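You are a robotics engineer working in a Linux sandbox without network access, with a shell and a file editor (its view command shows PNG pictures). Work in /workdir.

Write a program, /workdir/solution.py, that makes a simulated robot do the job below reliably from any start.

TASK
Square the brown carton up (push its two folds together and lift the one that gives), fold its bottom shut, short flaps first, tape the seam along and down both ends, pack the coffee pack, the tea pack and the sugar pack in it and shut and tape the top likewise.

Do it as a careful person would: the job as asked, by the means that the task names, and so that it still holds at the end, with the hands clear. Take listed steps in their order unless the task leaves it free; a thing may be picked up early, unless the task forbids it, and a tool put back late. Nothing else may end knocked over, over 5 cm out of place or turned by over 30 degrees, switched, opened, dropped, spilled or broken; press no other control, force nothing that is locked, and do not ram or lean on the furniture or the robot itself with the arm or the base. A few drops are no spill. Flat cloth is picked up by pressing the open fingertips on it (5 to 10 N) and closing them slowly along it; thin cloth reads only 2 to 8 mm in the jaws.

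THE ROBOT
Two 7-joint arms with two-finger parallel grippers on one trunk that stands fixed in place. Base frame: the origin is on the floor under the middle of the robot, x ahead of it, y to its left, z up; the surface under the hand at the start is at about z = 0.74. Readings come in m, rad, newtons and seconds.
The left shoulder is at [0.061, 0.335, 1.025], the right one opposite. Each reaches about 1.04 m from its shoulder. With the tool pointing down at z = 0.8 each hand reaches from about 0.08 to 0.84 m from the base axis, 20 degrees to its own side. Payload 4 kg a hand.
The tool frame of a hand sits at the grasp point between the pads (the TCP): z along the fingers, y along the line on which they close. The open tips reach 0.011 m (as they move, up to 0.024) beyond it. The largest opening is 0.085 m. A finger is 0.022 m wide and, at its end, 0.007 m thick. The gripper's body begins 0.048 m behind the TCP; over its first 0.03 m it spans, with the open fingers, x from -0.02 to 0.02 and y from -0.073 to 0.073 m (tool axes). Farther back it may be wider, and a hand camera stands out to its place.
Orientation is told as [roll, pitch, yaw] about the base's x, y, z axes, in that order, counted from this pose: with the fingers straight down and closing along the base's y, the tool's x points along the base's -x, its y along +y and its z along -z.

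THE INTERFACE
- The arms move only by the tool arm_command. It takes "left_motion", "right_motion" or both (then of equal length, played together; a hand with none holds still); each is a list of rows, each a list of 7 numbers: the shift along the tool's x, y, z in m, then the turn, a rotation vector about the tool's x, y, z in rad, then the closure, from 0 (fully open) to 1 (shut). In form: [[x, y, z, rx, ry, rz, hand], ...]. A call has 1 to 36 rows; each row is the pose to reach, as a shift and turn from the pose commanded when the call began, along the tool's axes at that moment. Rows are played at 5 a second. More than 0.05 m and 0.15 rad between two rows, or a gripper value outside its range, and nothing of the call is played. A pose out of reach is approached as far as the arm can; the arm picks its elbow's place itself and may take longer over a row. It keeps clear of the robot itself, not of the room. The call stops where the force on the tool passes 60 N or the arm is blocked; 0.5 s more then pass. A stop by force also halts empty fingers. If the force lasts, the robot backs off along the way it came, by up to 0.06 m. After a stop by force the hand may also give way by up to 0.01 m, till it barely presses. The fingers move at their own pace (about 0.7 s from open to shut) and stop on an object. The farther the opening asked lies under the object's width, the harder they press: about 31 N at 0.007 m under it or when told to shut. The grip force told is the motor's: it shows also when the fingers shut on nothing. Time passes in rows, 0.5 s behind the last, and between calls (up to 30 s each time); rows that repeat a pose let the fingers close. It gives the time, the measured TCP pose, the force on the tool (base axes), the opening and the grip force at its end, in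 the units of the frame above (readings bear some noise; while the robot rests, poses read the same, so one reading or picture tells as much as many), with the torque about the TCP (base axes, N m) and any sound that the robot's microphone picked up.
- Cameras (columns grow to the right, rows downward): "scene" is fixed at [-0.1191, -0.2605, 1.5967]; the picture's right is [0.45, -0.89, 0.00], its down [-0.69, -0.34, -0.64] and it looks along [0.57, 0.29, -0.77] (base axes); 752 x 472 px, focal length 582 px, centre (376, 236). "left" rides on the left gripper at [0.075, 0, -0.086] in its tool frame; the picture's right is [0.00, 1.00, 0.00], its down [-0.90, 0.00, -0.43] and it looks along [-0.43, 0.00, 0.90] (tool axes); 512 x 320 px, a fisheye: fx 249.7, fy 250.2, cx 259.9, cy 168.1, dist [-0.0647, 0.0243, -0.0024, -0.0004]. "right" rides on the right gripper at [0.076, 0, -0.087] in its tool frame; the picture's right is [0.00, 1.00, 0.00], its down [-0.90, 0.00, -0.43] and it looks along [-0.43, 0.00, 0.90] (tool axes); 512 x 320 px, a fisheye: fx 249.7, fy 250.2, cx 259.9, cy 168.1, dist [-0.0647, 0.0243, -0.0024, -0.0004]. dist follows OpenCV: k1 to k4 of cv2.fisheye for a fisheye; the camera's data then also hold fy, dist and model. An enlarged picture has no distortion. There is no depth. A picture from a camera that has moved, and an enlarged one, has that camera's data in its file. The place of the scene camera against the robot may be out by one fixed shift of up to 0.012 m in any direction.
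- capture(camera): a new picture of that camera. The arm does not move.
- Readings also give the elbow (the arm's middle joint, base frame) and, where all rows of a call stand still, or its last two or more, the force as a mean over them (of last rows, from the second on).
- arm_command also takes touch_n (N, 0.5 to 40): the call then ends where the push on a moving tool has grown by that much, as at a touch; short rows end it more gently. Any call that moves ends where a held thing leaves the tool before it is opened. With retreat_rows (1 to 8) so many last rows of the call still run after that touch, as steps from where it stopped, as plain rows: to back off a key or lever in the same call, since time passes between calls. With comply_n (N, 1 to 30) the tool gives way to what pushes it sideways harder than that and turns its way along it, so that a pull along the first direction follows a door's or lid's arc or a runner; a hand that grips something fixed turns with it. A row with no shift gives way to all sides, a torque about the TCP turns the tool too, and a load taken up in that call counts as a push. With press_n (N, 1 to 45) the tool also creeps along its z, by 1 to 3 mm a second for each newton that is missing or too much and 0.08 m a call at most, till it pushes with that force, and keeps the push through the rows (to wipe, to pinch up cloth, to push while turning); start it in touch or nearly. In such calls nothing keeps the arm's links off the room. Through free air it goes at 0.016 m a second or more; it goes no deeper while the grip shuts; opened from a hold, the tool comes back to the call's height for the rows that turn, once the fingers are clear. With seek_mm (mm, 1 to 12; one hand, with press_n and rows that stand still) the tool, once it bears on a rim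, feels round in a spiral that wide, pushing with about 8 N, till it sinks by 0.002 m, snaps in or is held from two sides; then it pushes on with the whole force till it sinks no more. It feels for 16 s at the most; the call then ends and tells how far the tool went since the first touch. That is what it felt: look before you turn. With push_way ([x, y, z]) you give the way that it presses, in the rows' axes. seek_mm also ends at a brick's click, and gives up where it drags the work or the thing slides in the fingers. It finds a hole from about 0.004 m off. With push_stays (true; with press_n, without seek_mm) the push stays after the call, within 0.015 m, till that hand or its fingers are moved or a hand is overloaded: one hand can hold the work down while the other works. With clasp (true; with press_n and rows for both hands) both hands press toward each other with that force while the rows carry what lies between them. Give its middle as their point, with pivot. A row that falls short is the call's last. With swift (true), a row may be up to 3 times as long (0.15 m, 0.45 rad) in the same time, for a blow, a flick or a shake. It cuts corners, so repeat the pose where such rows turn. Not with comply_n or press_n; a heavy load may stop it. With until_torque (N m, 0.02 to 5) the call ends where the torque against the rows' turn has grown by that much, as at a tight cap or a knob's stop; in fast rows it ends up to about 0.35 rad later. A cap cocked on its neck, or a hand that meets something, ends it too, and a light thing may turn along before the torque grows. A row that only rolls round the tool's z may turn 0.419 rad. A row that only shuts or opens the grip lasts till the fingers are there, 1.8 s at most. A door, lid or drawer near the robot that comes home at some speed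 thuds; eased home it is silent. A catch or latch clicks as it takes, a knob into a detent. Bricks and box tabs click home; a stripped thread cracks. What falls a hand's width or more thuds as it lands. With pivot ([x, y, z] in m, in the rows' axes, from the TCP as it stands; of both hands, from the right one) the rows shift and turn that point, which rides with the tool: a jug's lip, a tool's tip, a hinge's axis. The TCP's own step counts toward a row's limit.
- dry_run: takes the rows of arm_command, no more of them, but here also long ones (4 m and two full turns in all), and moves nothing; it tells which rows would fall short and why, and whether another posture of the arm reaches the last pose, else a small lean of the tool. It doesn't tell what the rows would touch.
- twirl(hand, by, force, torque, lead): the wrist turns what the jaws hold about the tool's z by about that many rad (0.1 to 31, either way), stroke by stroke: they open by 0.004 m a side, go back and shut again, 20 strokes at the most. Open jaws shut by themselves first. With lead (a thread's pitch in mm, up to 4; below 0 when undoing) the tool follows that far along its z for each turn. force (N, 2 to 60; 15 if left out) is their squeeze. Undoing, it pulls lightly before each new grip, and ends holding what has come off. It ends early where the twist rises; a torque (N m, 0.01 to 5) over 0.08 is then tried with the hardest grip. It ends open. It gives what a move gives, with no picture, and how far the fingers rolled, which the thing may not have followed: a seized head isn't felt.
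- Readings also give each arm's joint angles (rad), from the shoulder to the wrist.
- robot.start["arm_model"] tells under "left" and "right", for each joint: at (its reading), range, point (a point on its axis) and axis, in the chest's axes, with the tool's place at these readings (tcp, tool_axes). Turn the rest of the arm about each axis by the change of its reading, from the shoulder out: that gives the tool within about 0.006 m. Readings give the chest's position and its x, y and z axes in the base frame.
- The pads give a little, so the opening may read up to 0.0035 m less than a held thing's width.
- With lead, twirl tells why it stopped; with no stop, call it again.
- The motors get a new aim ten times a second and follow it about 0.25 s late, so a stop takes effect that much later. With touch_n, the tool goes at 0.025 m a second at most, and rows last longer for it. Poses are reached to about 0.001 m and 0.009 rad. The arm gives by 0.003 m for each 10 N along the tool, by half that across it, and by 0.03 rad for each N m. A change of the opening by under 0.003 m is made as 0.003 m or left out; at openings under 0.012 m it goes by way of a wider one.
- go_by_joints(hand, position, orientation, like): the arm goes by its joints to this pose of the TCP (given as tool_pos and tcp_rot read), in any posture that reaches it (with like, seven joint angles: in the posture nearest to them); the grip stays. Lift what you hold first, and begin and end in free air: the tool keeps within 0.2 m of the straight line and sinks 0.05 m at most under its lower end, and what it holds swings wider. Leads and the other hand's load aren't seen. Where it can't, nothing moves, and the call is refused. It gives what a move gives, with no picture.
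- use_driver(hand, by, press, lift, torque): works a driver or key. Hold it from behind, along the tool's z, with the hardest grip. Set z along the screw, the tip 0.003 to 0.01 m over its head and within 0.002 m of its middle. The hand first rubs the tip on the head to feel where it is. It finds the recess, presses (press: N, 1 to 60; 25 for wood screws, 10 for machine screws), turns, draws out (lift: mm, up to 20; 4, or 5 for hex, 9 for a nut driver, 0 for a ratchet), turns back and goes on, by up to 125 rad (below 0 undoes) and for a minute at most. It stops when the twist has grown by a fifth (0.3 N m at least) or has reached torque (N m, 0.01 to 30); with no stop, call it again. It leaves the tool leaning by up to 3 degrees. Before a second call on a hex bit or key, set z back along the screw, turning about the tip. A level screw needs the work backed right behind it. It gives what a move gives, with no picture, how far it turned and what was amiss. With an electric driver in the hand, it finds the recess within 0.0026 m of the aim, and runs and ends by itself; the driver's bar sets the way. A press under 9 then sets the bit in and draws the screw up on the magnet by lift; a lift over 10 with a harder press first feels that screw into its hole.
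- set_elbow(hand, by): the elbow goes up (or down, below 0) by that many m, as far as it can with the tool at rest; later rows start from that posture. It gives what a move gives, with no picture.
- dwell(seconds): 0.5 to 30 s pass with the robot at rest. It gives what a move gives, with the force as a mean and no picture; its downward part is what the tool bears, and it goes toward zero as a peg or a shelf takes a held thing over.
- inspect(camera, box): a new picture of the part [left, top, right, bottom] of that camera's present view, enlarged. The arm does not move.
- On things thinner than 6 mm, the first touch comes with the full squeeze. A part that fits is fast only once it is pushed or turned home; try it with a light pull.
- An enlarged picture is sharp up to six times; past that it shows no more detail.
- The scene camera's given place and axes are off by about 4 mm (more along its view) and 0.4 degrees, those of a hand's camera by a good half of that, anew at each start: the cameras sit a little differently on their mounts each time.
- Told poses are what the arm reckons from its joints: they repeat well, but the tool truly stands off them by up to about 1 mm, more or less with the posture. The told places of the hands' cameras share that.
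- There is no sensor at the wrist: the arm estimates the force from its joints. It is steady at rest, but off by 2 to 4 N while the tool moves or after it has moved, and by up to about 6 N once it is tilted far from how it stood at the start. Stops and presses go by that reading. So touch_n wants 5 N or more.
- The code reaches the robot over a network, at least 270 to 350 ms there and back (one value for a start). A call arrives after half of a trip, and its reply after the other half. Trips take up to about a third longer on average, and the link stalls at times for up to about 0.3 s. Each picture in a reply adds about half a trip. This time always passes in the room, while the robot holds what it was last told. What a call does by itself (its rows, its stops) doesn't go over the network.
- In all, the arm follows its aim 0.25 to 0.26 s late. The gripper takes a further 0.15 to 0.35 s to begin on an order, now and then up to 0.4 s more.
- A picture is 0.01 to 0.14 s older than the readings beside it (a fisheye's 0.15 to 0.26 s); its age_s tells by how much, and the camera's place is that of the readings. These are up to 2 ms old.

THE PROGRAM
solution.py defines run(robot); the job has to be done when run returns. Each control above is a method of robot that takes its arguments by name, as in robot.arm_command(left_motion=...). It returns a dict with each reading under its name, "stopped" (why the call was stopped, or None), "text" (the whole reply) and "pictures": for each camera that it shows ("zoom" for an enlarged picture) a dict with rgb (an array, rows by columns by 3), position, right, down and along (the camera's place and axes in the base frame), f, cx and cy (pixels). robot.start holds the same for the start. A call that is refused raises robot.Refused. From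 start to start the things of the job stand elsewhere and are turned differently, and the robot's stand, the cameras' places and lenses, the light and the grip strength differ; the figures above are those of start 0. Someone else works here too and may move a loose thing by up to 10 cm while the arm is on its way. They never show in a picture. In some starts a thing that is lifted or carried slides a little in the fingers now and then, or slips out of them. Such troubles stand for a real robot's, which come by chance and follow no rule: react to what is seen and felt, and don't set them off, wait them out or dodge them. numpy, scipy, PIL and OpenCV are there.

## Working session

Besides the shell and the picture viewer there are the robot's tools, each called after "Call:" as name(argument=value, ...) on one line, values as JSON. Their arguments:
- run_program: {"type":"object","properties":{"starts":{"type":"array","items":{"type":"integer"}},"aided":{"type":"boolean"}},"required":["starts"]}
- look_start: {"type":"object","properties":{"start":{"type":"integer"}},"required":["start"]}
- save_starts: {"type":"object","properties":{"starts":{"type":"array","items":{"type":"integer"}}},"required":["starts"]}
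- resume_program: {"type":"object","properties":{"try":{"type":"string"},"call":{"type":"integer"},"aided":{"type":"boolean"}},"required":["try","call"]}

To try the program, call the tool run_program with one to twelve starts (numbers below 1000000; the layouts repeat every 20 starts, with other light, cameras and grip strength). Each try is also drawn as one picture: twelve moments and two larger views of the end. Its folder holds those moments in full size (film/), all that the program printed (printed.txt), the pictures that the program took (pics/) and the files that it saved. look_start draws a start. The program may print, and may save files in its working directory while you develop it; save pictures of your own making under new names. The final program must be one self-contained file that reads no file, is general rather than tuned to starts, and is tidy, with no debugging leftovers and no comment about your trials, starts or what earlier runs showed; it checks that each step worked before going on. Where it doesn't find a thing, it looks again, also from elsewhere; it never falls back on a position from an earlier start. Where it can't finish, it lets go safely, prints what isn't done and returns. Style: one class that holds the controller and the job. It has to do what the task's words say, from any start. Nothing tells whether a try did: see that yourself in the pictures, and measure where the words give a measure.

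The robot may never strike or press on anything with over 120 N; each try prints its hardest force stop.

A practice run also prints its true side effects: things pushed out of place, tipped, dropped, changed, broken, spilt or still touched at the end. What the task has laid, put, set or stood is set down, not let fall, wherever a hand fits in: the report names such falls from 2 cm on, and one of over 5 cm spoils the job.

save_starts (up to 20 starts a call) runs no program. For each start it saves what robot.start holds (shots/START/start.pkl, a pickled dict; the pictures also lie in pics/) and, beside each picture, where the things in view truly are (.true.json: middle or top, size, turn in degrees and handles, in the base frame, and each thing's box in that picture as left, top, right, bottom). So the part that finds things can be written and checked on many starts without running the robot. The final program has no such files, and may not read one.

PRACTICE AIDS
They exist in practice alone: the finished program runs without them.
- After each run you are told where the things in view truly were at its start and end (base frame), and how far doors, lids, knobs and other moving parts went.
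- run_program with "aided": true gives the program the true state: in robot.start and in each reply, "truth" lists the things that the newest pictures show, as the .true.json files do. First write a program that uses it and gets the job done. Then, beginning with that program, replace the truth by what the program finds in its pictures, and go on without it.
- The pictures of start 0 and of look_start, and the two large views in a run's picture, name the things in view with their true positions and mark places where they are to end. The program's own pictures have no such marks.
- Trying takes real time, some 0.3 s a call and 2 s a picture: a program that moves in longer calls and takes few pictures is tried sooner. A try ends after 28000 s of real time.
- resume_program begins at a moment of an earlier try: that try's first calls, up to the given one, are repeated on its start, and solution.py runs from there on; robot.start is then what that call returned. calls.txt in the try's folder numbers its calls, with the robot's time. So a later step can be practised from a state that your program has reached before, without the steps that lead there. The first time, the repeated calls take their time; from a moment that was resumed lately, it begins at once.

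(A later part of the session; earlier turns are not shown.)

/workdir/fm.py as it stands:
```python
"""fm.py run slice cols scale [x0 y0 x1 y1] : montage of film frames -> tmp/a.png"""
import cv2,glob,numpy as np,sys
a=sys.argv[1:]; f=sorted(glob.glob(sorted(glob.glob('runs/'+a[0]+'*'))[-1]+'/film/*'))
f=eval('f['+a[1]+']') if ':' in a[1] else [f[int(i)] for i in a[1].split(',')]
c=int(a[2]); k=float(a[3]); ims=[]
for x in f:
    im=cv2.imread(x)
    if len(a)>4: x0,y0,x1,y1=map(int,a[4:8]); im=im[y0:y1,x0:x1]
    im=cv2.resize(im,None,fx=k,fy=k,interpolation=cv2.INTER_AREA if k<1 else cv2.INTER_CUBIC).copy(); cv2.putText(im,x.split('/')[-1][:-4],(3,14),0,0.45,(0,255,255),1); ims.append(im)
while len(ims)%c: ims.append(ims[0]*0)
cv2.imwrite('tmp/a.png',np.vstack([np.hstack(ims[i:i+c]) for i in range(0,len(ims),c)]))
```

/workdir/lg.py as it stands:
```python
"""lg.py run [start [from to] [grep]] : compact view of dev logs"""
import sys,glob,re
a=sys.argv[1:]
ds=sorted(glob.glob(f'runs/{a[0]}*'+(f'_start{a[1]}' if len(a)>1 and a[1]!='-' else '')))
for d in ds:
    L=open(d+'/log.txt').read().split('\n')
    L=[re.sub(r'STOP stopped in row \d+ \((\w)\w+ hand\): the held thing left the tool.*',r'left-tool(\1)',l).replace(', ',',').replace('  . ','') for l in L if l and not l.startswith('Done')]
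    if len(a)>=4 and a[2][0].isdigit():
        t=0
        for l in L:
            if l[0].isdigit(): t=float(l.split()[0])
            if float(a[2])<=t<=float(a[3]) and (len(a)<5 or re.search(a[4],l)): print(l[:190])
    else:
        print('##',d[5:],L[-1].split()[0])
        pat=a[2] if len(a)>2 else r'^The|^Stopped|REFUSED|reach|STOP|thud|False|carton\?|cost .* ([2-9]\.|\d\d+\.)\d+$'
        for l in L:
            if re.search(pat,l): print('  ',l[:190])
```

Call:
run_program(starts=[149,150,151,152,153,154,155,156,157,158,159,162], aided=true)

```text
start 149: the program ran to its end; ended at 1706 s after 588 calls; force stops 0; side effects: none; picture: runs/058_start149/film.png
truly, at the start (base frame, m): brown carton middle [0.442, -0.033, 0.742], turned -54.0 degrees; coffee pack middle [0.518, 0.15, 0.76], turned -46.0 degrees; brown carton inside top [0.406, -0.059, 0.813], turned -54.0 degrees; tea pack middle [0.654, 0.247, 0.759], turned 115.0 degrees; sugar pack middle [0.639, 0.12, 0.756], turned 24.0 degrees; brown carton back bottom flap middle [0.455, -0.197, 0.751], turned to 0.0 degrees (shut 90.0, open 0.0); brown carton back wall middle [0.524, -0.146, 0.751], turned to 178.0 degrees (shut 90.0, open 0.0); brown carton front bottom flap middle [0.372, -0.084, 0.742], turned to 0.0 degrees (shut 90.0, open 0.0); brown carton left bottom flap middle [0.357, -0.057, 0.748], turned to 0.0 degrees (shut 90.0, open 0.0); brown carton left wall middle [0.424, -0.008, 0.748], turned to 2.0 degrees (shut 90.0, open 0.0); brown carton back top flap middle [0.594, -0.095, 0.751], turned to 0.0 degrees (shut 90.0, open 0.0); brown carton left top flap middle [0.491, 0.04, 0.748], turned to 0.0 degrees (shut 90.0, open 0.0); brown carton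 front top flap middle [0.511, 0.018, 0.742], turned to 0.0 degrees (shut 90.0, open 0.0); serving board middle [0.53, 0.465, 0.748], turned -90.0 degrees
truly, at the end (base frame, m): brown carton middle [0.522, -0.086, 0.792], turned -90.0 degrees; brown carton left top flap middle [0.45, -0.018, 0.839], turned to 89.9 degrees (shut 90.0, open 0.0); brown carton right top flap middle [0.45, -0.151, 0.839], turned to 89.9 degrees (shut 90.0, open 0.0); brown carton left wall middle [0.451, 0.017, 0.792], turned to 90.4 degrees (shut 90.0, open 0.0); brown carton right wall middle [0.449, -0.186, 0.792], turned to 90.4 degrees (shut 90.0, open 0.0); brown carton back top flap middle [0.414, -0.083, 0.843], turned to 90.2 degrees (shut 90.0, open 0.0); brown carton front top flap middle [0.486, -0.085, 0.843], turned to 90.2 degrees (shut 90.0, open 0.0); brown carton back wall middle [0.378, -0.083, 0.792], turned to 89.6 degrees (shut 90.0, open 0.0); red tape gun middle [0.604, -0.444, 0.769], turned -5.0 degrees
truly, parts that move: brown carton back bottom flap turns from 90 (shut) to 0 (open) degrees: 0 at the start, 0 to 90.3 on the way, 90 at the end; brown carton back wall turns from 90 (shut) to 0 (open) degrees: 178 at the start, 45 to 178 on the way, 89.6 at the end; brown carton front bottom flap turns from 90 (shut) to 0 (open) degrees: 0 at the start, 0 to 90.3 on the way, 90 at the end; brown carton left bottom flap turns from 90 (shut) to 0 (open) degrees: 0 at the start, 0 to 148.9 on the way, 89.7 at the end; brown carton left wall turns from 90 (shut) to 0 (open) degrees: 2 at the start, 2 to 135 on the way, 90.4 at the end; brown carton back top flap turns from 90 (shut) to 0 (open) degrees: 0 at the start, -1.2 to 90.3 on the way, 90.2 at the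 end; brown carton left top flap turns from 90 (shut) to 0 (open) degrees: 0 at the start, 0 to 105.3 on the way, 89.9 at the end; brown carton front top flap turns from 90 (shut) to 0 (open) degrees: 0 at the start, -1 to 90.3 on the way, 90.2 at the end
The sugar slipped out of the hand; looking for it.
The sugar slipped out of the hand; looking for it.
The sugar slipped out of the hand; looking for it.

start 150: the program ran to its end; ended at 1568 s after 547 calls; force stops 0; side effects: none; picture: runs/058_start150/film.png
truly, at the start (base frame, m): brown carton middle [0.411, -0.113, 0.742], turned -87.0 degrees; coffee pack middle [0.395, 0.167, 0.76], turned 95.0 degrees; brown carton inside top [0.366, -0.115, 0.813], turned -87.0 degrees; tea pack middle [0.556, 0.083, 0.759], turned 105.0 degrees; sugar pack middle [0.683, 0.17, 0.756], turned 131.0 degrees; brown carton back top flap middle [0.504, -0.248, 0.751], turned to 0.0 degrees (shut 90.0, open 0.0); brown carton back wall middle [0.418, -0.252, 0.751], turned to 178.0 degrees (shut 90.0, open 0.0); brown carton front top flap middle [0.497, -0.108, 0.742], turned to 0.0 degrees (shut 90.0, open 0.0); brown carton back bottom flap middle [0.332, -0.257, 0.751], turned to 0.0 degrees (shut 90.0, open 0.0); brown carton left top flap middle [0.491, -0.078, 0.748], turned to 0.0 degrees (shut 90.0, open 0.0); serving board middle [0.53, 0.415, 0.748], turned -90.0 degrees; brown carton left wall middle [0.409, -0.083, 0.748], turned to 2.0 degrees (shut 90.0, open 0.0); carton leaflet middle [0.783, -0.196, 0.873], turned -81.0 degrees; brown carton front bottom flap middle [0.324, -0.117, 0.742], turned to 0.0 degrees (shut 90.0, open 0.0); brown carton left bottom flap middle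 [0.327, -0.087, 0.748], turned to 0.0 degrees (shut 90.0, open 0.0); red tape gun middle [0.619, -0.525, 0.769], turned 6.0 degrees
truly, at the end (base frame, m): brown carton middle [0.521, -0.147, 0.792], turned -91.0 degrees; brown carton right top flap middle [0.448, -0.213, 0.839], turned to 89.9 degrees (shut 90.0, open 0.0); brown carton left top flap middle [0.451, -0.081, 0.839], turned to 89.9 degrees (shut 90.0, open 0.0); brown carton right wall middle [0.448, -0.249, 0.792], turned to 88.6 degrees (shut 90.0, open 0.0); brown carton left wall middle [0.451, -0.045, 0.792], turned to 88.6 degrees (shut 90.0, open 0.0); brown carton back top flap middle [0.413, -0.148, 0.843], turned to 90.2 degrees (shut 90.0, open 0.0); brown carton front top flap middle [0.486, -0.146, 0.843], turned to 90.2 degrees (shut 90.0, open 0.0); brown carton back wall middle [0.378, -0.147, 0.792], turned to 91.4 degrees (shut 90.0, open 0.0); red tape gun middle [0.618, -0.528, 0.769], turned 7.0 degrees
truly, parts that move: brown carton back top flap turns from 90 (shut) to 0 (open) degrees: 0 at the start, -0.8 to 91.1 on the way, 90.2 at the end; brown carton back wall turns from 90 (shut) to 0 (open) degrees: 178 at the start, 45 to 178 on the way, 91.4 at the end; brown carton front top flap turns from 90 (shut) to 0 (open) degrees: 0 at the start, -0.1 to 90.3 on the way, 90.2 at the end; brown carton back bottom flap turns from 90 (shut) to 0 (open) degrees: 0 at the start, 0 to 90.3 on the way, 90 at the end; brown carton left top flap turns from 90 (shut) to 0 (open) degrees: 0 at the start, 0 to 105.1 on the way, 89.9 at the end; brown carton left wall turns from 90 (shut) to 0 (open) degrees: 2 at the start, 2 to 135 on the way, 88.6 at the end; brown carton front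 bottom flap turns from 90 (shut) to 0 (open) degrees: 0 at the start, 0 to 90.3 on the way, 90 at the end; brown carton left bottom flap turns from 90 (shut) to 0 (open) degrees: 0 at the start, 0 to 148 on the way, 89.7 at the end
all done

start 151: the program ran to its end; ended at 1929 s after 673 calls; force stops 0; side effects: none; picture: runs/058_start151/film.png
truly, at the start (base frame, m): coffee pack middle [0.476, 0.045, 0.76], turned -29.0 degrees; brown carton inside top [0.609, -0.109, 0.813], turned -131.0 degrees; tea pack middle [0.638, 0.101, 0.759], turned -83.0 degrees; sugar pack middle [0.743, 0.047, 0.756], turned 76.0 degrees; brown carton left bottom flap middle [0.6, -0.062, 0.748], turned to 0.0 degrees (shut 90.0, open 0.0); brown carton front bottom flap middle [0.578, -0.082, 0.742], turned to 0.0 degrees (shut 90.0, open 0.0); brown carton back bottom flap middle [0.485, -0.187, 0.751], turned to 0.0 degrees (shut 90.0, open 0.0); brown carton back wall middle [0.55, -0.244, 0.751], turned to 178.0 degrees (shut 90.0, open 0.0); serving board middle [0.63, 0.365, 0.748], turned -90.0 degrees; brown carton back top flap middle [0.615, -0.301, 0.751], turned to 0.0 degrees (shut 90.0, open 0.0); brown carton left wall middle [0.662, -0.116, 0.748], turned to 2.0 degrees (shut 90.0, open 0.0); brown carton front top flap middle [0.708, -0.196, 0.742], turned to 0.0 degrees (shut 90.0, open 0.0); red tape gun middle [0.599, -0.511, 0.769], turned 10.0 degrees; brown carton left top flap middle [0.724, -0.17, 0.748], turned to 0.0 degrees (shut 90.0, open 0.0)
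truly, at the end (base frame, m): brown carton middle [0.606, -0.068, 0.792], turned -90.0 degrees; brown carton left top flap middle [0.535, -0.002, 0.839], turned to 89.8 degrees (shut 90.0, open 0.0); brown carton right top flap middle [0.533, -0.135, 0.839], turned to 89.8 degrees (shut 90.0, open 0.0); brown carton left wall middle [0.535, 0.033, 0.792], turned to 89.2 degrees (shut 90.0, open 0.0); brown carton right wall middle [0.533, -0.17, 0.792], turned to 89.2 degrees (shut 90.0, open 0.0); brown carton back top flap middle [0.498, -0.069, 0.843], turned to 90.2 degrees (shut 90.0, open 0.0); brown carton front top flap middle [0.57, -0.068, 0.843], turned to 90.2 degrees (shut 90.0, open 0.0); brown carton back wall middle [0.462, -0.069, 0.792], turned to 90.8 degrees (shut 90.0, open 0.0); red tape gun middle [0.596, -0.513, 0.769], turned 11.0 degrees; serving board middle [0.63, 0.365, 0.748], turned -90.0 degrees
truly, parts that move: brown carton left bottom flap turns from 90 (shut) to 0 (open) degrees: 0 at the start, 0 to 148 on the way, 89.7 at the end; brown carton front bottom flap turns from 90 (shut) to 0 (open) degrees: 0 at the start, 0 to 90.3 on the way, 90 at the end; brown carton back bottom flap turns from 90 (shut) to 0 (open) degrees: 0 at the start, 0 to 90.3 on the way, 90 at the end; brown carton back wall turns from 90 (shut) to 0 (open) degrees: 178 at the start, 45 to 178 on the way, 90.8 at the end; brown carton back top flap turns from 90 (shut) to 0 (open) degrees: 0 at the start, -0.7 to 90.3 on the way, 90.2 at the end; brown carton left wall turns from 90 (shut) to 0 (open) degrees: 2 at the start, 2 to 135 on the way, 89.2 at the end; brown carton front top flap turns from 90 (shut) to 0 (open) degrees: 0 at the start,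 -0.6 to 90.3 on the way, 90.2 at the end; brown carton left top flap turns from 90 (shut) to 0 (open) degrees: 0 at the start, 0 to 105.6 on the way, 89.8 at the end
The hands look for the tape gun, because the right hand lost what it held.

start 152: the program ran to its end; ended at 1690 s after 588 calls; force stops 0; side effects: none; picture: runs/058_start152/film.png
truly, at the start (base frame, m): brown carton middle [0.547, -0.066, 0.742], turned -103.0 degrees; coffee pack middle [0.369, 0.11, 0.76], turned 2.0 degrees; brown carton inside top [0.504, -0.056, 0.813], turned -103.0 degrees; tea pack middle [0.356, 0.227, 0.759], turned 166.0 degrees; sugar pack middle [0.531, 0.14, 0.756], turned -40.0 degrees; brown carton back wall middle [0.515, -0.202, 0.751], turned to 178.0 degrees (shut 90.0, open 0.0); brown carton right wall middle [0.508, -0.232, 0.744], turned to 2.0 degrees (shut 90.0, open 0.0); brown carton back bottom flap middle [0.431, -0.182, 0.751], turned to 0.0 degrees (shut 90.0, open 0.0); brown carton back top flap middle [0.599, -0.222, 0.751], turned to 0.0 degrees (shut 90.0, open 0.0); brown carton right bottom flap middle [0.428, -0.212, 0.744], turned to -0.0 degrees (shut 90.0, open 0.0); red tape gun middle [0.507, -0.392, 0.769], turned 25.0 degrees; brown carton front bottom flap middle [0.464, -0.046, 0.742], turned to 0.0 degrees (shut 90.0, open 0.0); brown carton left wall middle [0.554, -0.037, 0.748], turned to 2.0 degrees (shut 90.0, open 0.0); brown carton front top flap middle [0.631, -0.086, 0.742], turned to 0.0 degrees (shut 90.0, open 0.0); brown carton left bottom flap middle [0.474, -0.018, 0.748], turned to 0.0 degrees (shut 90.0, open 0.0); brown carton left top flap middle [0.635, -0.056, 0.748],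 turned to 0.0 degrees (shut 90.0, open 0.0)
truly, at the end (base frame, m): brown carton middle [0.522, -0.02, 0.792], turned -91.0 degrees; brown carton left top flap middle [0.451, 0.047, 0.839], turned to 89.9 degrees (shut 90.0, open 0.0); brown carton right top flap middle [0.449, -0.085, 0.839], turned to 89.9 degrees (shut 90.0, open 0.0); brown carton left wall middle [0.451, 0.083, 0.792], turned to 89.8 degrees (shut 90.0, open 0.0); brown carton right wall middle [0.448, -0.121, 0.792], turned to 89.8 degrees (shut 90.0, open 0.0); brown carton back top flap middle [0.414, -0.019, 0.843], turned to 90.2 degrees (shut 90.0, open 0.0); brown carton front top flap middle [0.486, -0.019, 0.843], turned to 90.2 degrees (shut 90.0, open 0.0); brown carton back wall middle [0.378, -0.018, 0.792], turned to 90.2 degrees (shut 90.0, open 0.0); red tape gun middle [0.506, -0.397, 0.769], turned 25.0 degrees; carton leaflet middle [0.784, -0.135, 0.873], turned -90.0 degrees
truly, parts that move: brown carton back wall turns from 90 (shut) to 0 (open) degrees: 178 at the start, 45 to 178 on the way, 90.2 at the end; brown carton right wall turns from 90 (shut) to 0 (open) degrees: 2 at the start, 2 to 135 on the way, 89.8 at the end; brown carton back bottom flap turns from 90 (shut) to 0 (open) degrees: 0 at the start, 0 to 90.3 on the way, 90 at the end; brown carton back top flap turns from 90 (shut) to 0 (open) degrees: 0 at the start, -0.2 to 91 on the way, 90.2 at the end; brown carton right bottom flap turns from 90 (shut) to 0 (open) degrees: -0 at the start, -0 to 147.6 on the way, 89.7 at the end; brown carton front bottom flap turns from 90 (shut) to 0 (open) degrees: 0 at the start, 0 to 90.3 on the way, 90 at the end; brown carton left wall turns from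 90 (shut) to 0 (open) degrees: 2 at the start, 2 to 135 on the way, 89.8 at the end; brown carton front top flap turns from 90 (shut) to 0 (open) degrees: 0 at the start, -0.4 to 90.3 on the way, 90.2 at the end
The hands look for the tape gun, because the right hand lost what it held.

start 153: the program ran to its end; ended at 1567 s after 528 calls; force stops 0; side effects: none; picture: runs/058_start153/film.png
truly, at the start (base frame, m): brown carton middle [0.538, -0.104, 0.742], turned -110.0 degrees; coffee pack middle [0.442, 0.057, 0.76], turned -172.0 degrees; brown carton inside top [0.496, -0.088, 0.813], turned -110.0 degrees; tea pack middle [0.487, 0.193, 0.759], turned 65.0 degrees; sugar pack middle [0.678, 0.146, 0.756], turned -170.0 degrees; serving board middle [0.53, 0.415, 0.748], turned -90.0 degrees; brown carton back bottom flap middle [0.409, -0.205, 0.751], turned to 0.0 degrees (shut 90.0, open 0.0); brown carton back wall middle [0.49, -0.235, 0.751], turned to 178.0 degrees (shut 90.0, open 0.0); brown carton front bottom flap middle [0.457, -0.074, 0.742], turned to 0.0 degrees (shut 90.0, open 0.0); brown carton left bottom flap middle [0.471, -0.047, 0.748], turned to 0.0 degrees (shut 90.0, open 0.0); brown carton left wall middle [0.548, -0.075, 0.748], turned to 2.0 degrees (shut 90.0, open 0.0); brown carton back top flap middle [0.571, -0.265, 0.751], turned to 0.0 degrees (shut 90.0, open 0.0); brown carton front top flap middle [0.619, -0.133, 0.742], turned to 0.0 degrees (shut 90.0, open 0.0); brown carton left top flap middle [0.626, -0.104, 0.748], turned to 0.0 degrees (shut 90.0, open 0.0); setting leaflet middle [0.834, 0.53, 0.873], turned -90.0 degrees; red tape gun middle [0.498, -0.446, 0.769], turned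 19.0 degrees
truly, at the end (base frame, m): brown carton middle [0.522, -0.079, 0.792], turned -91.0 degrees; brown carton left top flap middle [0.451, -0.012, 0.839], turned to 89.8 degrees (shut 90.0, open 0.0); brown carton right top flap middle [0.449, -0.145, 0.839], turned to 89.8 degrees (shut 90.0, open 0.0); brown carton left wall middle [0.451, 0.023, 0.792], turned to 89.7 degrees (shut 90.0, open 0.0); brown carton right wall middle [0.449, -0.18, 0.792], turned to 89.7 degrees (shut 90.0, open 0.0); brown carton back top flap middle [0.414, -0.078, 0.843], turned to 90.1 degrees (shut 90.0, open 0.0); brown carton front top flap middle [0.486, -0.079, 0.843], turned to 90.1 degrees (shut 90.0, open 0.0); brown carton back wall middle [0.378, -0.078, 0.792], turned to 90.3 degrees (shut 90.0, open 0.0); red tape gun middle [0.499, -0.451, 0.769], turned 19.0 degrees
truly, parts that move: brown carton back bottom flap turns from 90 (shut) to 0 (open) degrees: 0 at the start, 0 to 90.3 on the way, 90 at the end; brown carton back wall turns from 90 (shut) to 0 (open) degrees: 178 at the start, 45 to 178 on the way, 90.3 at the end; brown carton front bottom flap turns from 90 (shut) to 0 (open) degrees: 0 at the start, 0 to 90.3 on the way, 90 at the end; brown carton left bottom flap turns from 90 (shut) to 0 (open) degrees: 0 at the start, 0 to 148 on the way, 89.7 at the end; brown carton left wall turns from 90 (shut) to 0 (open) degrees: 2 at the start, 2 to 135 on the way, 89.7 at the end; brown carton back top flap turns from 90 (shut) to 0 (open) degrees: 0 at the start, -1.5 to 90.3 on the way, 90.1 at the end; brown carton front top flap turns from 90 (shut) to 0 (open) degrees: 0 at the start, -0.9 to 90.3 on the way, 90.1 at the end; brown carton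 left top flap turns from 90 (shut) to 0 (open) degrees: 0 at the start, 0 to 105.3 on the way, 89.8 at the end
all done

start 154: the program ran to its end; ended at 2285 s after 810 calls; force stops 0; side effects: none; picture: runs/058_start154/film.png
truly, at the start (base frame, m): brown carton middle [0.495, -0.093, 0.742], turned -93.0 degrees; coffee pack middle [0.385, 0.126, 0.76], turned 52.0 degrees; brown carton inside top [0.451, -0.091, 0.813], turned -93.0 degrees; tea pack middle [0.458, 0.239, 0.759], turned 15.0 degrees; sugar pack middle [0.652, 0.224, 0.756], turned -135.0 degrees; brown carton back top flap middle [0.574, -0.237, 0.751], turned to 0.0 degrees (shut 90.0, open 0.0); brown carton back wall middle [0.488, -0.233, 0.751], turned to 178.0 degrees (shut 90.0, open 0.0); brown carton back bottom flap middle [0.402, -0.228, 0.751], turned to 0.0 degrees (shut 90.0, open 0.0); brown carton front top flap middle [0.582, -0.098, 0.742], turned to 0.0 degrees (shut 90.0, open 0.0); brown carton left top flap middle [0.579, -0.067, 0.748], turned to 0.0 degrees (shut 90.0, open 0.0); brown carton left wall middle [0.497, -0.063, 0.748], turned to 2.0 degrees (shut 90.0, open 0.0); brown carton front bottom flap middle [0.409, -0.088, 0.742], turned to 0.0 degrees (shut 90.0, open 0.0); red tape gun middle [0.626, -0.452, 0.769], turned 5.0 degrees; carton leaflet middle [0.765, -0.076, 0.873], turned -84.0 degrees; brown carton left bottom flap middle [0.415, -0.059, 0.748], turned to 0.0 degrees (shut 90.0, open 0.0); serving board middle [0.53, 0.465, 0.748], turned -90.0 degrees
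truly, at the end (base frame, m): brown carton middle [0.522, -0.087, 0.792], turned -91.0 degrees; brown carton right top flap middle [0.448, -0.156, 0.839], turned to 89.7 degrees (shut 90.0, open 0.0); brown carton left top flap middle [0.452, -0.023, 0.839], turned to 89.7 degrees (shut 90.0, open 0.0); brown carton right wall middle [0.449, -0.191, 0.792], turned to 87.8 degrees (shut 90.0, open 0.0); brown carton back top flap middle [0.414, -0.092, 0.843], turned to 89.9 degrees (shut 90.0, open 0.0); brown carton left wall middle [0.451, 0.012, 0.792], turned to 87.8 degrees (shut 90.0, open 0.0); brown carton front top flap middle [0.486, -0.087, 0.843], turned to 90.0 degrees (shut 90.0, open 0.0); brown carton back wall middle [0.378, -0.091, 0.792], turned to 92.2 degrees (shut 90.0, open 0.0); red tape gun middle [0.629, -0.453, 0.769], turned 6.0 degrees
truly, parts that move: brown carton back top flap turns from 90 (shut) to 0 (open) degrees: 0 at the start, -0.2 to 90.8 on the way, 89.9 at the end; brown carton back wall turns from 90 (shut) to 0 (open) degrees: 178 at the start, 45.4 to 178 on the way, 92.2 at the end; brown carton back bottom flap turns from 90 (shut) to 0 (open) degrees: 0 at the start, 0 to 90.3 on the way, 90 at the end; brown carton front top flap turns from 90 (shut) to 0 (open) degrees: 0 at the start, -0.7 to 90.3 on the way, 90 at the end; brown carton left top flap turns from 90 (shut) to 0 (open) degrees: 0 at the start, 0 to 105.3 on the way, 89.7 at the end; brown carton left wall turns from 90 (shut) to 0 (open) degrees: 2 at the start, 2 to 134.6 on the way, 87.8 at the end; brown carton front bottom flap turns from 90 (shut) to 0 (open) degrees: 0 at the start, 0 to 90.3 on the way, 90 at the end; brown carton left bottom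 flap turns from 90 (shut) to 0 (open) degrees: 0 at the start, 0 to 147.2 on the way, 89.7 at the end
all done

start 155: the program ran to its end; ended at 1535 s after 519 calls; force stops 0; side effects: none; picture: runs/058_start155/film.png
truly, at the start (base frame, m): brown carton middle [0.444, -0.154, 0.742], turned -100.0 degrees; coffee pack middle [0.368, 0.005, 0.76], turned 171.0 degrees; brown carton inside top [0.4, -0.147, 0.813], turned -100.0 degrees; tea pack middle [0.556, 0.066, 0.759], turned -80.0 degrees; sugar pack middle [0.346, 0.099, 0.756], turned 10.0 degrees; brown carton back top flap middle [0.505, -0.307, 0.751], turned to 0.0 degrees (shut 90.0, open 0.0); brown carton back wall middle [0.42, -0.292, 0.751], turned to 178.0 degrees (shut 90.0, open 0.0); serving board middle [0.48, 0.315, 0.748], turned -90.0 degrees; brown carton back bottom flap middle [0.335, -0.278, 0.751], turned to 0.0 degrees (shut 90.0, open 0.0); brown carton front top flap middle [0.529, -0.169, 0.742], turned to 0.0 degrees (shut 90.0, open 0.0); brown carton right bottom flap middle [0.334, -0.308, 0.744], turned to -0.0 degrees (shut 90.0, open 0.0); brown carton left top flap middle [0.53, -0.139, 0.748], turned to 0.0 degrees (shut 90.0, open 0.0); brown carton left wall middle [0.449, -0.125, 0.748], turned to 2.0 degrees (shut 90.0, open 0.0); brown carton front bottom flap middle [0.359, -0.14, 0.742], turned to 0.0 degrees (shut 90.0, open 0.0); brown carton left bottom flap middle [0.368, -0.111, 0.748], turned to 0.0 degrees (shut 90.0, open 0.0); carton leaflet middle [0.752, -0.384, 0.873], turned -89.0 degrees
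truly, at the end (base frame, m): brown carton middle [0.51, -0.15, 0.792], turned -91.0 degrees; brown carton right top flap middle [0.436, -0.217, 0.839], turned to 89.9 degrees (shut 90.0, open 0.0); brown carton left top flap middle [0.441, -0.085, 0.839], turned to 89.9 degrees (shut 90.0, open 0.0); brown carton right wall middle [0.436, -0.253, 0.792], turned to 88.2 degrees (shut 90.0, open 0.0); brown carton left wall middle [0.441, -0.049, 0.792], turned to 88.2 degrees (shut 90.0, open 0.0); brown carton back top flap middle [0.402, -0.152, 0.843], turned to 90.2 degrees (shut 90.0, open 0.0); brown carton front top flap middle [0.475, -0.15, 0.843], turned to 90.2 degrees (shut 90.0, open 0.0); brown carton back wall middle [0.367, -0.151, 0.792], turned to 91.8 degrees (shut 90.0, open 0.0); red tape gun middle [0.467, -0.59, 0.769], turned 12.0 degrees; carton leaflet middle [0.752, -0.384, 0.873], turned -89.0 degrees; serving board middle [0.48, 0.315, 0.748], turned -90.0 degrees
truly, parts that move: brown carton back top flap turns from 90 (shut) to 0 (open) degrees: 0 at the start, -0.3 to 91 on the way, 90.2 at the end; brown carton back wall turns from 90 (shut) to 0 (open) degrees: 178 at the start, 45 to 178 on the way, 91.8 at the end; brown carton back bottom flap turns from 90 (shut) to 0 (open) degrees: 0 at the start, 0 to 90.3 on the way, 90 at the end; brown carton front top flap turns from 90 (shut) to 0 (open) degrees: 0 at the start, -0.7 to 90.3 on the way, 90.2 at the end; brown carton right bottom flap turns from 90 (shut) to 0 (open) degrees: -0 at the start, -0 to 147.7 on the way, 89.7 at the end; brown carton left top flap turns from 90 (shut) to 0 (open) degrees: 0 at the start, 0 to 105.5 on the way, 89.9 at the end; brown carton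 left wall turns from 90 (shut) to 0 (open) degrees: 2 at the start, 2 to 135 on the way, 88.2 at the end; brown carton front bottom flap turns from 90 (shut) to 0 (open) degrees: 0 at the start, 0 to 90.3 on the way, 90 at the end
all done

start 156: the program ran to its end; ended at 1782 s after 592 calls; force stops 0; side effects: none; picture: runs/058_start156/film.png
truly, at the start (base frame, m): brown carton middle [0.49, -0.103, 0.742], turned -100.0 degrees; coffee pack middle [0.34, 0.184, 0.76], turned 42.0 degrees; brown carton inside top [0.446, -0.096, 0.813], turned -100.0 degrees; tea pack middle [0.445, 0.08, 0.759], turned 96.0 degrees; sugar pack middle [0.553, 0.088, 0.756], turned -145.0 degrees; brown carton back wall middle [0.466, -0.241, 0.751], turned to 178.0 degrees (shut 90.0, open 0.0); brown carton back top flap middle [0.551, -0.256, 0.751], turned to 0.0 degrees (shut 90.0, open 0.0); brown carton right wall middle [0.461, -0.271, 0.744], turned to 2.0 degrees (shut 90.0, open 0.0); brown carton right top flap middle [0.542, -0.285, 0.744], turned to -0.0 degrees (shut 90.0, open 0.0); brown carton back bottom flap middle [0.381, -0.227, 0.751], turned to 0.0 degrees (shut 90.0, open 0.0); brown carton right bottom flap middle [0.38, -0.257, 0.744], turned to -0.0 degrees (shut 90.0, open 0.0); brown carton front top flap middle [0.575, -0.118, 0.742], turned to 0.0 degrees (shut 90.0, open 0.0); brown carton left wall middle [0.495, -0.074, 0.748], turned to 2.0 degrees (shut 90.0, open 0.0); brown carton left top flap middle [0.576, -0.088, 0.748], turned to 0.0 degrees (shut 90.0, open 0.0); brown carton front bottom flap middle [0.405, -0.089, 0.742], turned to 0.0 degrees (shut 90.0, open 0.0); brown carton left bottom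 flap middle [0.414, -0.06, 0.748], turned to 0.0 degrees (shut 90.0, open 0.0)
truly, at the end (base frame, m): brown carton middle [0.521, -0.078, 0.792], turned -91.0 degrees; brown carton right top flap middle [0.448, -0.144, 0.839], turned to 89.8 degrees (shut 90.0, open 0.0); brown carton left top flap middle [0.451, -0.011, 0.839], turned to 89.8 degrees (shut 90.0, open 0.0); brown carton right wall middle [0.447, -0.179, 0.792], turned to 89.2 degrees (shut 90.0, open 0.0); brown carton left wall middle [0.452, 0.024, 0.792], turned to 89.2 degrees (shut 90.0, open 0.0); brown carton back top flap middle [0.413, -0.078, 0.843], turned to 90.1 degrees (shut 90.0, open 0.0); brown carton front top flap middle [0.486, -0.077, 0.843], turned to 90.2 degrees (shut 90.0, open 0.0); red tape gun middle [0.456, -0.451, 0.769], turned 20.0 degrees; brown carton back wall middle [0.378, -0.077, 0.792], turned to 90.8 degrees (shut 90.0, open 0.0); carton leaflet middle [0.763, -0.14, 0.873], turned -91.0 degrees
truly, parts that move: brown carton back wall turns from 90 (shut) to 0 (open) degrees: 178 at the start, 45 to 178 on the way, 90.8 at the end; brown carton back top flap turns from 90 (shut) to 0 (open) degrees: 0 at the start, -0.6 to 91.3 on the way, 90.1 at the end; brown carton right wall turns from 90 (shut) to 0 (open) degrees: 2 at the start, 2 to 135 on the way, 89.2 at the end; brown carton right top flap turns from 90 (shut) to 0 (open) degrees: -0 at the start, -0 to 106.5 on the way, 89.8 at the end; brown carton back bottom flap turns from 90 (shut) to 0 (open) degrees: 0 at the start, 0 to 90.3 on the way, 90 at the end; brown carton right bottom flap turns from 90 (shut) to 0 (open) degrees: -0 at the start, -0 to 149.8 on the way, 89.7 at the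 end; brown carton front top flap turns from 90 (shut) to 0 (open) degrees: 0 at the start, -0.9 to 90.3 on the way, 90.2 at the end; brown carton left wall turns from 90 (shut) to 0 (open) degrees: 2 at the start, 2 to 135 on the way, 89.2 at the end
all done

start 157: the program ran to its end; ended at 1671 s after 567 calls; force stops 0; side effects: none; picture: runs/058_start157/film.png
truly, at the start (base frame, m): brown carton middle [0.54, -0.069, 0.742], turned -91.0 degrees; coffee pack middle [0.39, 0.178, 0.76], turned 109.0 degrees; brown carton inside top [0.496, -0.069, 0.813], turned -91.0 degrees; tea pack middle [0.508, 0.192, 0.759], turned -45.0 degrees; sugar pack middle [0.732, 0.131, 0.756], turned 21.0 degrees; brown carton back bottom flap middle [0.451, -0.208, 0.751], turned to 0.0 degrees (shut 90.0, open 0.0); brown carton back wall middle [0.538, -0.209, 0.751], turned to 178.0 degrees (shut 90.0, open 0.0); brown carton back top flap middle [0.624, -0.211, 0.751], turned to 0.0 degrees (shut 90.0, open 0.0); red tape gun middle [0.535, -0.398, 0.769], turned -16.0 degrees; serving board middle [0.53, 0.415, 0.748], turned -90.0 degrees; brown carton front bottom flap middle [0.454, -0.068, 0.742], turned to 0.0 degrees (shut 90.0, open 0.0); brown carton left bottom flap middle [0.458, -0.038, 0.748], turned to 0.0 degrees (shut 90.0, open 0.0); brown carton left wall middle [0.541, -0.039, 0.748], turned to 2.0 degrees (shut 90.0, open 0.0); brown carton front top flap middle [0.627, -0.071, 0.742], turned to 0.0 degrees (shut 90.0, open 0.0); brown carton left top flap middle [0.623, -0.041, 0.748], turned to 0.0 degrees (shut 90.0, open 0.0); carton leaflet middle [0.834, -0.185, 0.873], turned -90.0 degrees
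truly, at the end (base frame, m): brown carton middle [0.521, -0.046, 0.792], turned -91.0 degrees; brown carton left top flap middle [0.451, 0.018, 0.839], turned to 89.8 degrees (shut 90.0, open 0.0); brown carton right top flap middle [0.447, -0.114, 0.839], turned to 89.8 degrees (shut 90.0, open 0.0); brown carton left wall middle [0.45, 0.054, 0.792], turned to 87.4 degrees (shut 90.0, open 0.0); brown carton right wall middle [0.448, -0.15, 0.792], turned to 87.4 degrees (shut 90.0, open 0.0); brown carton front top flap middle [0.485, -0.045, 0.843], turned to 90.1 degrees (shut 90.0, open 0.0); brown carton back top flap middle [0.413, -0.051, 0.843], turned to 90.1 degrees (shut 90.0, open 0.0); brown carton back wall middle [0.377, -0.051, 0.792], turned to 92.6 degrees (shut 90.0, open 0.0); red tape gun middle [0.531, -0.401, 0.769], turned -17.0 degrees; serving board middle [0.53, 0.415, 0.748], turned -90.0 degrees
truly, parts that move: brown carton back bottom flap turns from 90 (shut) to 0 (open) degrees: 0 at the start, 0 to 90.3 on the way, 90 at the end; brown carton back wall turns from 90 (shut) to 0 (open) degrees: 178 at the start, 45 to 178 on the way, 92.6 at the end; brown carton back top flap turns from 90 (shut) to 0 (open) degrees: 0 at the start, -1.9 to 90.7 on the way, 90.1 at the end; brown carton front bottom flap turns from 90 (shut) to 0 (open) degrees: 0 at the start, 0 to 90.3 on the way, 90 at the end; brown carton left bottom flap turns from 90 (shut) to 0 (open) degrees: 0 at the start, 0 to 148.5 on the way, 89.7 at the end; brown carton left wall turns from 90 (shut) to 0 (open) degrees: 2 at the start, 2 to 135 on the way, 87.4 at the end; brown carton front top flap turns from 90 (shut) to 0 (open) degrees: 0 at the start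, 0 to 90.3 on the way, 90.1 at the end; brown carton left top flap turns from 90 (shut) to 0 (open) degrees: 0 at the start, 0 to 105.2 on the way, 89.8 at the end
The hands look for the tape gun, because the tape gun is not at its place.

start 158: the program ran to its end; ended at 1572 s after 555 calls; force stops 0; side effects: none; picture: runs/058_start158/film.png
truly, at the start (base frame, m): brown carton middle [0.442, -0.145, 0.742], turned -87.0 degrees; coffee pack middle [0.277, 0.098, 0.76], turned 50.0 degrees; brown carton inside top [0.398, -0.147, 0.813], turned -87.0 degrees; tea pack middle [0.392, 0.074, 0.759], turned 136.0 degrees; sugar pack middle [0.576, 0.069, 0.756], turned 178.0 degrees; brown carton back wall middle [0.449, -0.284, 0.751], turned to 178.0 degrees (shut 90.0, open 0.0); brown carton right wall middle [0.45, -0.315, 0.744], turned to 2.0 degrees (shut 90.0, open 0.0); brown carton back top flap middle [0.535, -0.28, 0.751], turned to 0.0 degrees (shut 90.0, open 0.0); brown carton back bottom flap middle [0.363, -0.289, 0.751], turned to 0.0 degrees (shut 90.0, open 0.0); brown carton right bottom flap middle [0.368, -0.318, 0.744], turned to -0.0 degrees (shut 90.0, open 0.0); red tape gun middle [0.423, -0.515, 0.769], turned -9.0 degrees; carton leaflet middle [0.701, -0.279, 0.873], turned -91.0 degrees; brown carton front top flap middle [0.529, -0.14, 0.742], turned to 0.0 degrees (shut 90.0, open 0.0); brown carton front bottom flap middle [0.356, -0.149, 0.742], turned to 0.0 degrees (shut 90.0, open 0.0); brown carton left wall middle [0.441, -0.115, 0.748], turned to 2.0 degrees (shut 90.0, open 0.0); brown carton left top flap middle [0.523, -0.111, 0.748], turned to 0.0 degrees (shut 90.0, open 0.0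)
truly, at the end (base frame, m): brown carton middle [0.46, -0.155, 0.792], turned -91.0 degrees; brown carton right top flap middle [0.387, -0.222, 0.839], turned to 89.9 degrees (shut 90.0, open 0.0); brown carton left top flap middle [0.391, -0.09, 0.839], turned to 89.9 degrees (shut 90.0, open 0.0); brown carton left wall middle [0.39, -0.054, 0.792], turned to 88.1 degrees (shut 90.0, open 0.0); brown carton right wall middle [0.387, -0.258, 0.792], turned to 88.1 degrees (shut 90.0, open 0.0); brown carton back top flap middle [0.352, -0.157, 0.843], turned to 90.1 degrees (shut 90.0, open 0.0); brown carton front top flap middle [0.425, -0.154, 0.843], turned to 90.2 degrees (shut 90.0, open 0.0); red tape gun middle [0.426, -0.512, 0.769], turned -9.0 degrees; brown carton back wall middle [0.317, -0.157, 0.792], turned to 91.9 degrees (shut 90.0, open 0.0); carton leaflet middle [0.701, -0.279, 0.873], turned -91.0 degrees
truly, parts that move: brown carton back wall turns from 90 (shut) to 0 (open) degrees: 178 at the start, 45 to 178 on the way, 91.9 at the end; brown carton right wall turns from 90 (shut) to 0 (open) degrees: 2 at the start, 2 to 135 on the way, 88.1 at the end; brown carton back top flap turns from 90 (shut) to 0 (open) degrees: 0 at the start, -0.3 to 91 on the way, 90.1 at the end; brown carton back bottom flap turns from 90 (shut) to 0 (open) degrees: 0 at the start, 0 to 90.3 on the way, 90 at the end; brown carton right bottom flap turns from 90 (shut) to 0 (open) degrees: -0 at the start, -0 to 149.4 on the way, 89.7 at the end; brown carton front top flap turns from 90 (shut) to 0 (open) degrees: 0 at the start, -1.1 to 90.3 on the way, 90.2 at the end; brown carton front bottom flap turns from 90 (shut) to 0 (open) degrees: 0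 at the start, 0 to 90.3 on the way, 90 at the end; brown carton left wall turns from 90 (shut) to 0 (open) degrees: 2 at the start, 2 to 135 on the way, 88.1 at the end
The tea slipped out of the hand; looking for it.

start 159: the program ran to its end; ended at 1906 s after 688 calls; force stops 0; side effects: none; picture: runs/058_start159/film.png
truly, at the start (base frame, m): brown carton middle [0.458, -0.002, 0.742], turned -81.0 degrees; coffee pack middle [0.4, 0.173, 0.76], turned 105.0 degrees; brown carton inside top [0.414, -0.01, 0.813], turned -81.0 degrees; tea pack middle [0.643, 0.199, 0.759], turned -14.0 degrees; sugar pack middle [0.666, -0.033, 0.756], turned -90.0 degrees; brown carton back top flap middle [0.566, -0.127, 0.751], turned to 0.0 degrees (shut 90.0, open 0.0); brown carton back wall middle [0.48, -0.141, 0.751], turned to 178.0 degrees (shut 90.0, open 0.0); brown carton right top flap middle [0.566, -0.157, 0.744], turned to -0.0 degrees (shut 90.0, open 0.0); brown carton right wall middle [0.485, -0.171, 0.744], turned to 2.0 degrees (shut 90.0, open 0.0); brown carton back bottom flap middle [0.395, -0.154, 0.751], turned to 0.0 degrees (shut 90.0, open 0.0); brown carton right bottom flap middle [0.404, -0.183, 0.744], turned to -0.0 degrees (shut 90.0, open 0.0); brown carton front top flap middle [0.543, 0.011, 0.742], turned to 0.0 degrees (shut 90.0, open 0.0); brown carton left top flap middle [0.535, 0.04, 0.748], turned to 0.0 degrees (shut 90.0, open 0.0); brown carton left wall middle [0.453, 0.027, 0.748], turned to 2.0 degrees (shut 90.0, open 0.0); brown carton front bottom flap middle [0.373, -0.016, 0.742], turned to 0.0 degrees (shut 90.0, open 0.0); brown carton left bottom flap middle [0.372, 0.014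, 0.748], turned to 0.0 degrees (shut 90.0, open 0.0)
truly, at the end (base frame, m): brown carton middle [0.449, -0.07, 0.792], turned 178.0 degrees; brown carton right top flap middle [0.383, 0.005, 0.839], turned to 89.9 degrees (shut 90.0, open 0.0); brown carton back top flap middle [0.448, 0.038, 0.843], turned to 90.3 degrees (shut 90.0, open 0.0); brown carton front top flap middle [0.45, -0.035, 0.843], turned to 90.2 degrees (shut 90.0, open 0.0); brown carton left top flap middle [0.515, -0.002, 0.839], turned to 89.9 degrees (shut 90.0, open 0.0); brown carton back wall middle [0.449, 0.073, 0.792], turned to 92.1 degrees (shut 90.0, open 0.0)
truly, parts that move: brown carton back top flap turns from 90 (shut) to 0 (open) degrees: 0 at the start, -0.3 to 90.9 on the way, 90.3 at the end; brown carton back wall turns from 90 (shut) to 0 (open) degrees: 178 at the start, 45 to 178 on the way, 92.1 at the end; brown carton right top flap turns from 90 (shut) to 0 (open) degrees: -0 at the start, -0 to 106.4 on the way, 89.9 at the end; brown carton right wall turns from 90 (shut) to 0 (open) degrees: 2 at the start, 2 to 135 on the way, 87.9 at the end; brown carton back bottom flap turns from 90 (shut) to 0 (open) degrees: 0 at the start, 0 to 90.3 on the way, 90 at the end; brown carton right bottom flap turns from 90 (shut) to 0 (open) degrees: -0 at the start, -0 to 148.7 on the way, 89.7 at the end; brown carton front top flap turns from 90 (shut) to 0 (open) degrees: 0 at the start, -0.5 to 90.3 on the way, 90.2 at the end; brown carton left top flap turns from 90 (shut) to 0 (open) degrees: 0 at the start, 0 to 105.2 on the way, 89.9 at the end
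The hands look for the tape gun, because the tape gun is not at its place.
The hands look for the tape gun, because the tape gun is not at its place.
The hands look for the tape gun, because the tape gun is not at its place.
The hands look for the tape gun, because the right hand lost what it held.
Stopped, because the gun is nowhere to be seen. Not done: tape the top; extra

start 162: the program ran to its end; ended at 1654 s after 572 calls; force stops 0; side effects: none; picture: runs/058_start162/film.png
truly, at the start (base frame, m): brown carton middle [0.597, -0.014, 0.742], turned -86.0 degrees; coffee pack middle [0.437, 0.176, 0.76], turned 91.0 degrees; brown carton inside top [0.552, -0.017, 0.813], turned -86.0 degrees; tea pack middle [0.696, 0.23, 0.759], turned -75.0 degrees; sugar pack middle [0.563, 0.228, 0.756], turned -179.0 degrees; brown carton back bottom flap middle [0.52, -0.16, 0.751], turned to 0.0 degrees (shut 90.0, open 0.0); brown carton back wall middle [0.607, -0.154, 0.751], turned to 178.0 degrees (shut 90.0, open 0.0); red tape gun middle [0.537, -0.336, 0.769], turned 3.0 degrees; serving board middle [0.58, 0.515, 0.748], turned -90.0 degrees; brown carton front bottom flap middle [0.511, -0.02, 0.742], turned to 0.0 degrees (shut 90.0, open 0.0); brown carton back top flap middle [0.693, -0.148, 0.751], turned to 0.0 degrees (shut 90.0, open 0.0); brown carton left bottom flap middle [0.513, 0.01, 0.748], turned to 0.0 degrees (shut 90.0, open 0.0); brown carton left wall middle [0.595, 0.016, 0.748], turned to 2.0 degrees (shut 90.0, open 0.0); brown carton front top flap middle [0.683, -0.008, 0.742], turned to 0.0 degrees (shut 90.0, open 0.0); carton leaflet middle [0.834, -0.115, 0.873], turned -86.0 degrees; brown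 carton left top flap middle [0.677, 0.022, 0.748], turned to 0.0 degrees (shut 90.0, open 0.0)
truly, at the end (base frame, m): brown carton middle [0.557, 0.024, 0.792], turned -91.0 degrees; brown carton right top flap middle [0.484, -0.041, 0.839], turned to 89.8 degrees (shut 90.0, open 0.0); brown carton left top flap middle [0.487, 0.091, 0.839], turned to 89.7 degrees (shut 90.0, open 0.0); brown carton right wall middle [0.483, -0.077, 0.792], turned to 89.5 degrees (shut 90.0, open 0.0); brown carton left wall middle [0.488, 0.127, 0.792], turned to 89.5 degrees (shut 90.0, open 0.0); brown carton front top flap middle [0.522, 0.025, 0.843], turned to 90.1 degrees (shut 90.0, open 0.0); brown carton back top flap middle [0.449, 0.025, 0.843], turned to 90.0 degrees (shut 90.0, open 0.0); brown carton back wall middle [0.414, 0.026, 0.792], turned to 90.5 degrees (shut 90.0, open 0.0); red tape gun middle [0.536, -0.34, 0.769], turned 3.0 degrees; carton leaflet middle [0.834, -0.115, 0.873], turned -86.0 degrees
truly, parts that move: brown carton back bottom flap turns from 90 (shut) to 0 (open) degrees: 0 at the start, 0 to 90.3 on the way, 90 at the end; brown carton back wall turns from 90 (shut) to 0 (open) degrees: 178 at the start, 45 to 178 on the way, 90.5 at the end; brown carton front bottom flap turns from 90 (shut) to 0 (open) degrees: 0 at the start, 0 to 90.3 on the way, 90 at the end; brown carton back top flap turns from 90 (shut) to 0 (open) degrees: 0 at the start, -0.7 to 90.3 on the way, 90 at the end; brown carton left bottom flap turns from 90 (shut) to 0 (open) degrees: 0 at the start, 0 to 149.8 on the way, 89.7 at the end; brown carton left wall turns from 90 (shut) to 0 (open) degrees: 2 at the start, 2 to 135 on the way, 89.5 at the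 end; brown carton front top flap turns from 90 (shut) to 0 (open) degrees: 0 at the start, -0.9 to 90.3 on the way, 90.1 at the end; brown carton left top flap turns from 90 (shut) to 0 (open) degrees: 0 at the start, 0 to 105.2 on the way, 89.7 at the end
The hands look for the tape gun, because the right hand lost what it held.
```

```bash
cd /workdir; python3 lg.py 058 - '^The|^Stopped|REFUSED|reach|STOP|thud|find.*False|grip False|carton\?|taped False|NUDGE' | cut -c1-150 | grep -v "find sugar False\|find tea False"; echo; python3 lg.py 058 159 1700 1910 "hub|find|The|heard|tape r|Stop" | head -40
```

```text
## 058_start149 1704
   The sugar slipped out of the hand; looking for it.
   The sugar slipped out of the hand; looking for it.
   1088 put l[0.553,0.0585,0.9751] F[0.3,-0.4,1.4] w0.042 ! heard: thud | left-tool(l)
   The sugar slipped out of the hand; looking for it.
## 058_start150 1567
## 058_start151 1928
   1093 grip False 0.0608 0.01
   1097 NUDGE sugar
   1152 grip False 0.0605 0.01
   1156 NUDGE sugar
   1202 grip False 0.0605 0.01
   1206 NUDGE sugar
   The hands look for the tape gun,because the right hand lost what it held.
## 058_start152 1689
   The hands look for the tape gun,because the right hand lost what it held.
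## 058_start153 1566
## 058_start154 2284
## 058_start155 1534
## 058_start156 1781
   871 REFUSED approach go_by_joints left it found no way there; nothing moved
   1080 rise l[0.3754,0.1756,1.0821] F[2.7,-0.1,-2.7] w0.0627 ! left hand out of reach,approached as far as the arm can: row 5 (row 5: joint 6 at its 
## 058_start157 1670
   The hands look for the tape gun,because the tape gun is not at its place.
## 058_start158 1571
   The tea slipped out of the hand; looking for it.
## 058_start159 Stopped,because
   534 tape r[0.466,-0.3313,0.9478] F[-5.7,-0.2,0.5] w0.0372 ! heard: thud
   The hands look for the tape gun,because the tape gun is not at its place.
   The hands look for the tape gun,because the tape gun is not at its place.
   The hands look for the tape gun,because the tape gun is not at its place.
   1840 tape r[0.4689,-0.3317,0.9528] F[-0.1,1.0,5.1] w0.0353 ! heard: thud
   The hands look for the tape gun,because the right hand lost what it held.
   1864 find gun(up) False [0.0,0.0,0.0] [0.47,0.37,0.22] 
   1883 find gun(up) False [0.0,0.0,0.0] [0.38,0.3,0.28,0.26] 
   1904 find gun(up) False [0.0,0.0,0.0] [0.35,0.33,0.19] 
   Stopped,because the gun is nowhere to be seen. Not done: tape the top; extra
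## 058_start162 1653
   255 REFUSED approach go_by_joints right it found no way there; nothing moved
   The hands look for the tape gun,because the right hand lost what it held.

1780 find gun True [0.592,-0.353,0.088] [1.0,0.18] err [0.5,-1.2] 0.0
1794 hub [ 70.5 -26.3 -29.9] T [-0.22  0.44 -0.11] grip 28.8
1804 tape r[0.4699,-0.33,0.95] F[-0.7,0.0,-7.5] w0.0221
1804 hub [ 70.7 -25.1 -26.7] T [ 0.37 -0.4   0.16] grip 29.1
1809 tape r[0.6113,-0.004,0.9585] F[-0.3,0.0,-6.7] w0.0221
1811 hub [ 71.2 -26.1 -26.7] T [ 0.23 -0.24  0.2 ] grip 28.6
1816 begin_strip r[0.5869,-0.0045,0.9805] F[3.3,-0.4,-8.4] w0.0223 ! heard: rip,snap,rip
1820 begin_strip r[0.5739,-0.0028,1.0327] F[-1.3,-1.4,-6.5] w0.0221 ! heard: rip
1824 roll_to r[0.5123,-0.0002,1.0318] F[1.1,0.0,3.3] w0.0221 ! heard: rip,rip,rip
1834 roll_to r[0.3946,0.0037,1.0312] F[1.4,-0.8,2.9] w0.0221 ! heard: rip,rip,rip,rip
1836 tape r[0.4069,0.0019,1.1064] F[-1.8,-0.7,-8.1] w0.0221 ! heard: snap
1840 tape r[0.4689,-0.3317,0.9528] F[-0.1,1.0,5.1] w0.0353 ! heard: thud
1843 tape r[0.481,-0.3445,0.867] F[-0.6,0.7,-1.8] w0.0103 ! left-tool(r)
The hands look for the tape gun,because the right hand lost what it held.
1864 find gun(up) False [0.0,0.0,0.0] [0.47,0.37,0.22] 
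1883 find gun(up) False [0.0,0.0,0.0] [0.38,0.3,0.28,0.26] 
1904 find gun(up) False [0.0,0.0,0.0] [0.35,0.33,0.19] 
Stopped,because the gun is nowhere to be seen. Not done: tape the top; extra
```

```bash
cd /workdir && python3 fm.py 058_start159 9,10,11 3 0.7
```

```text
(no output)
```

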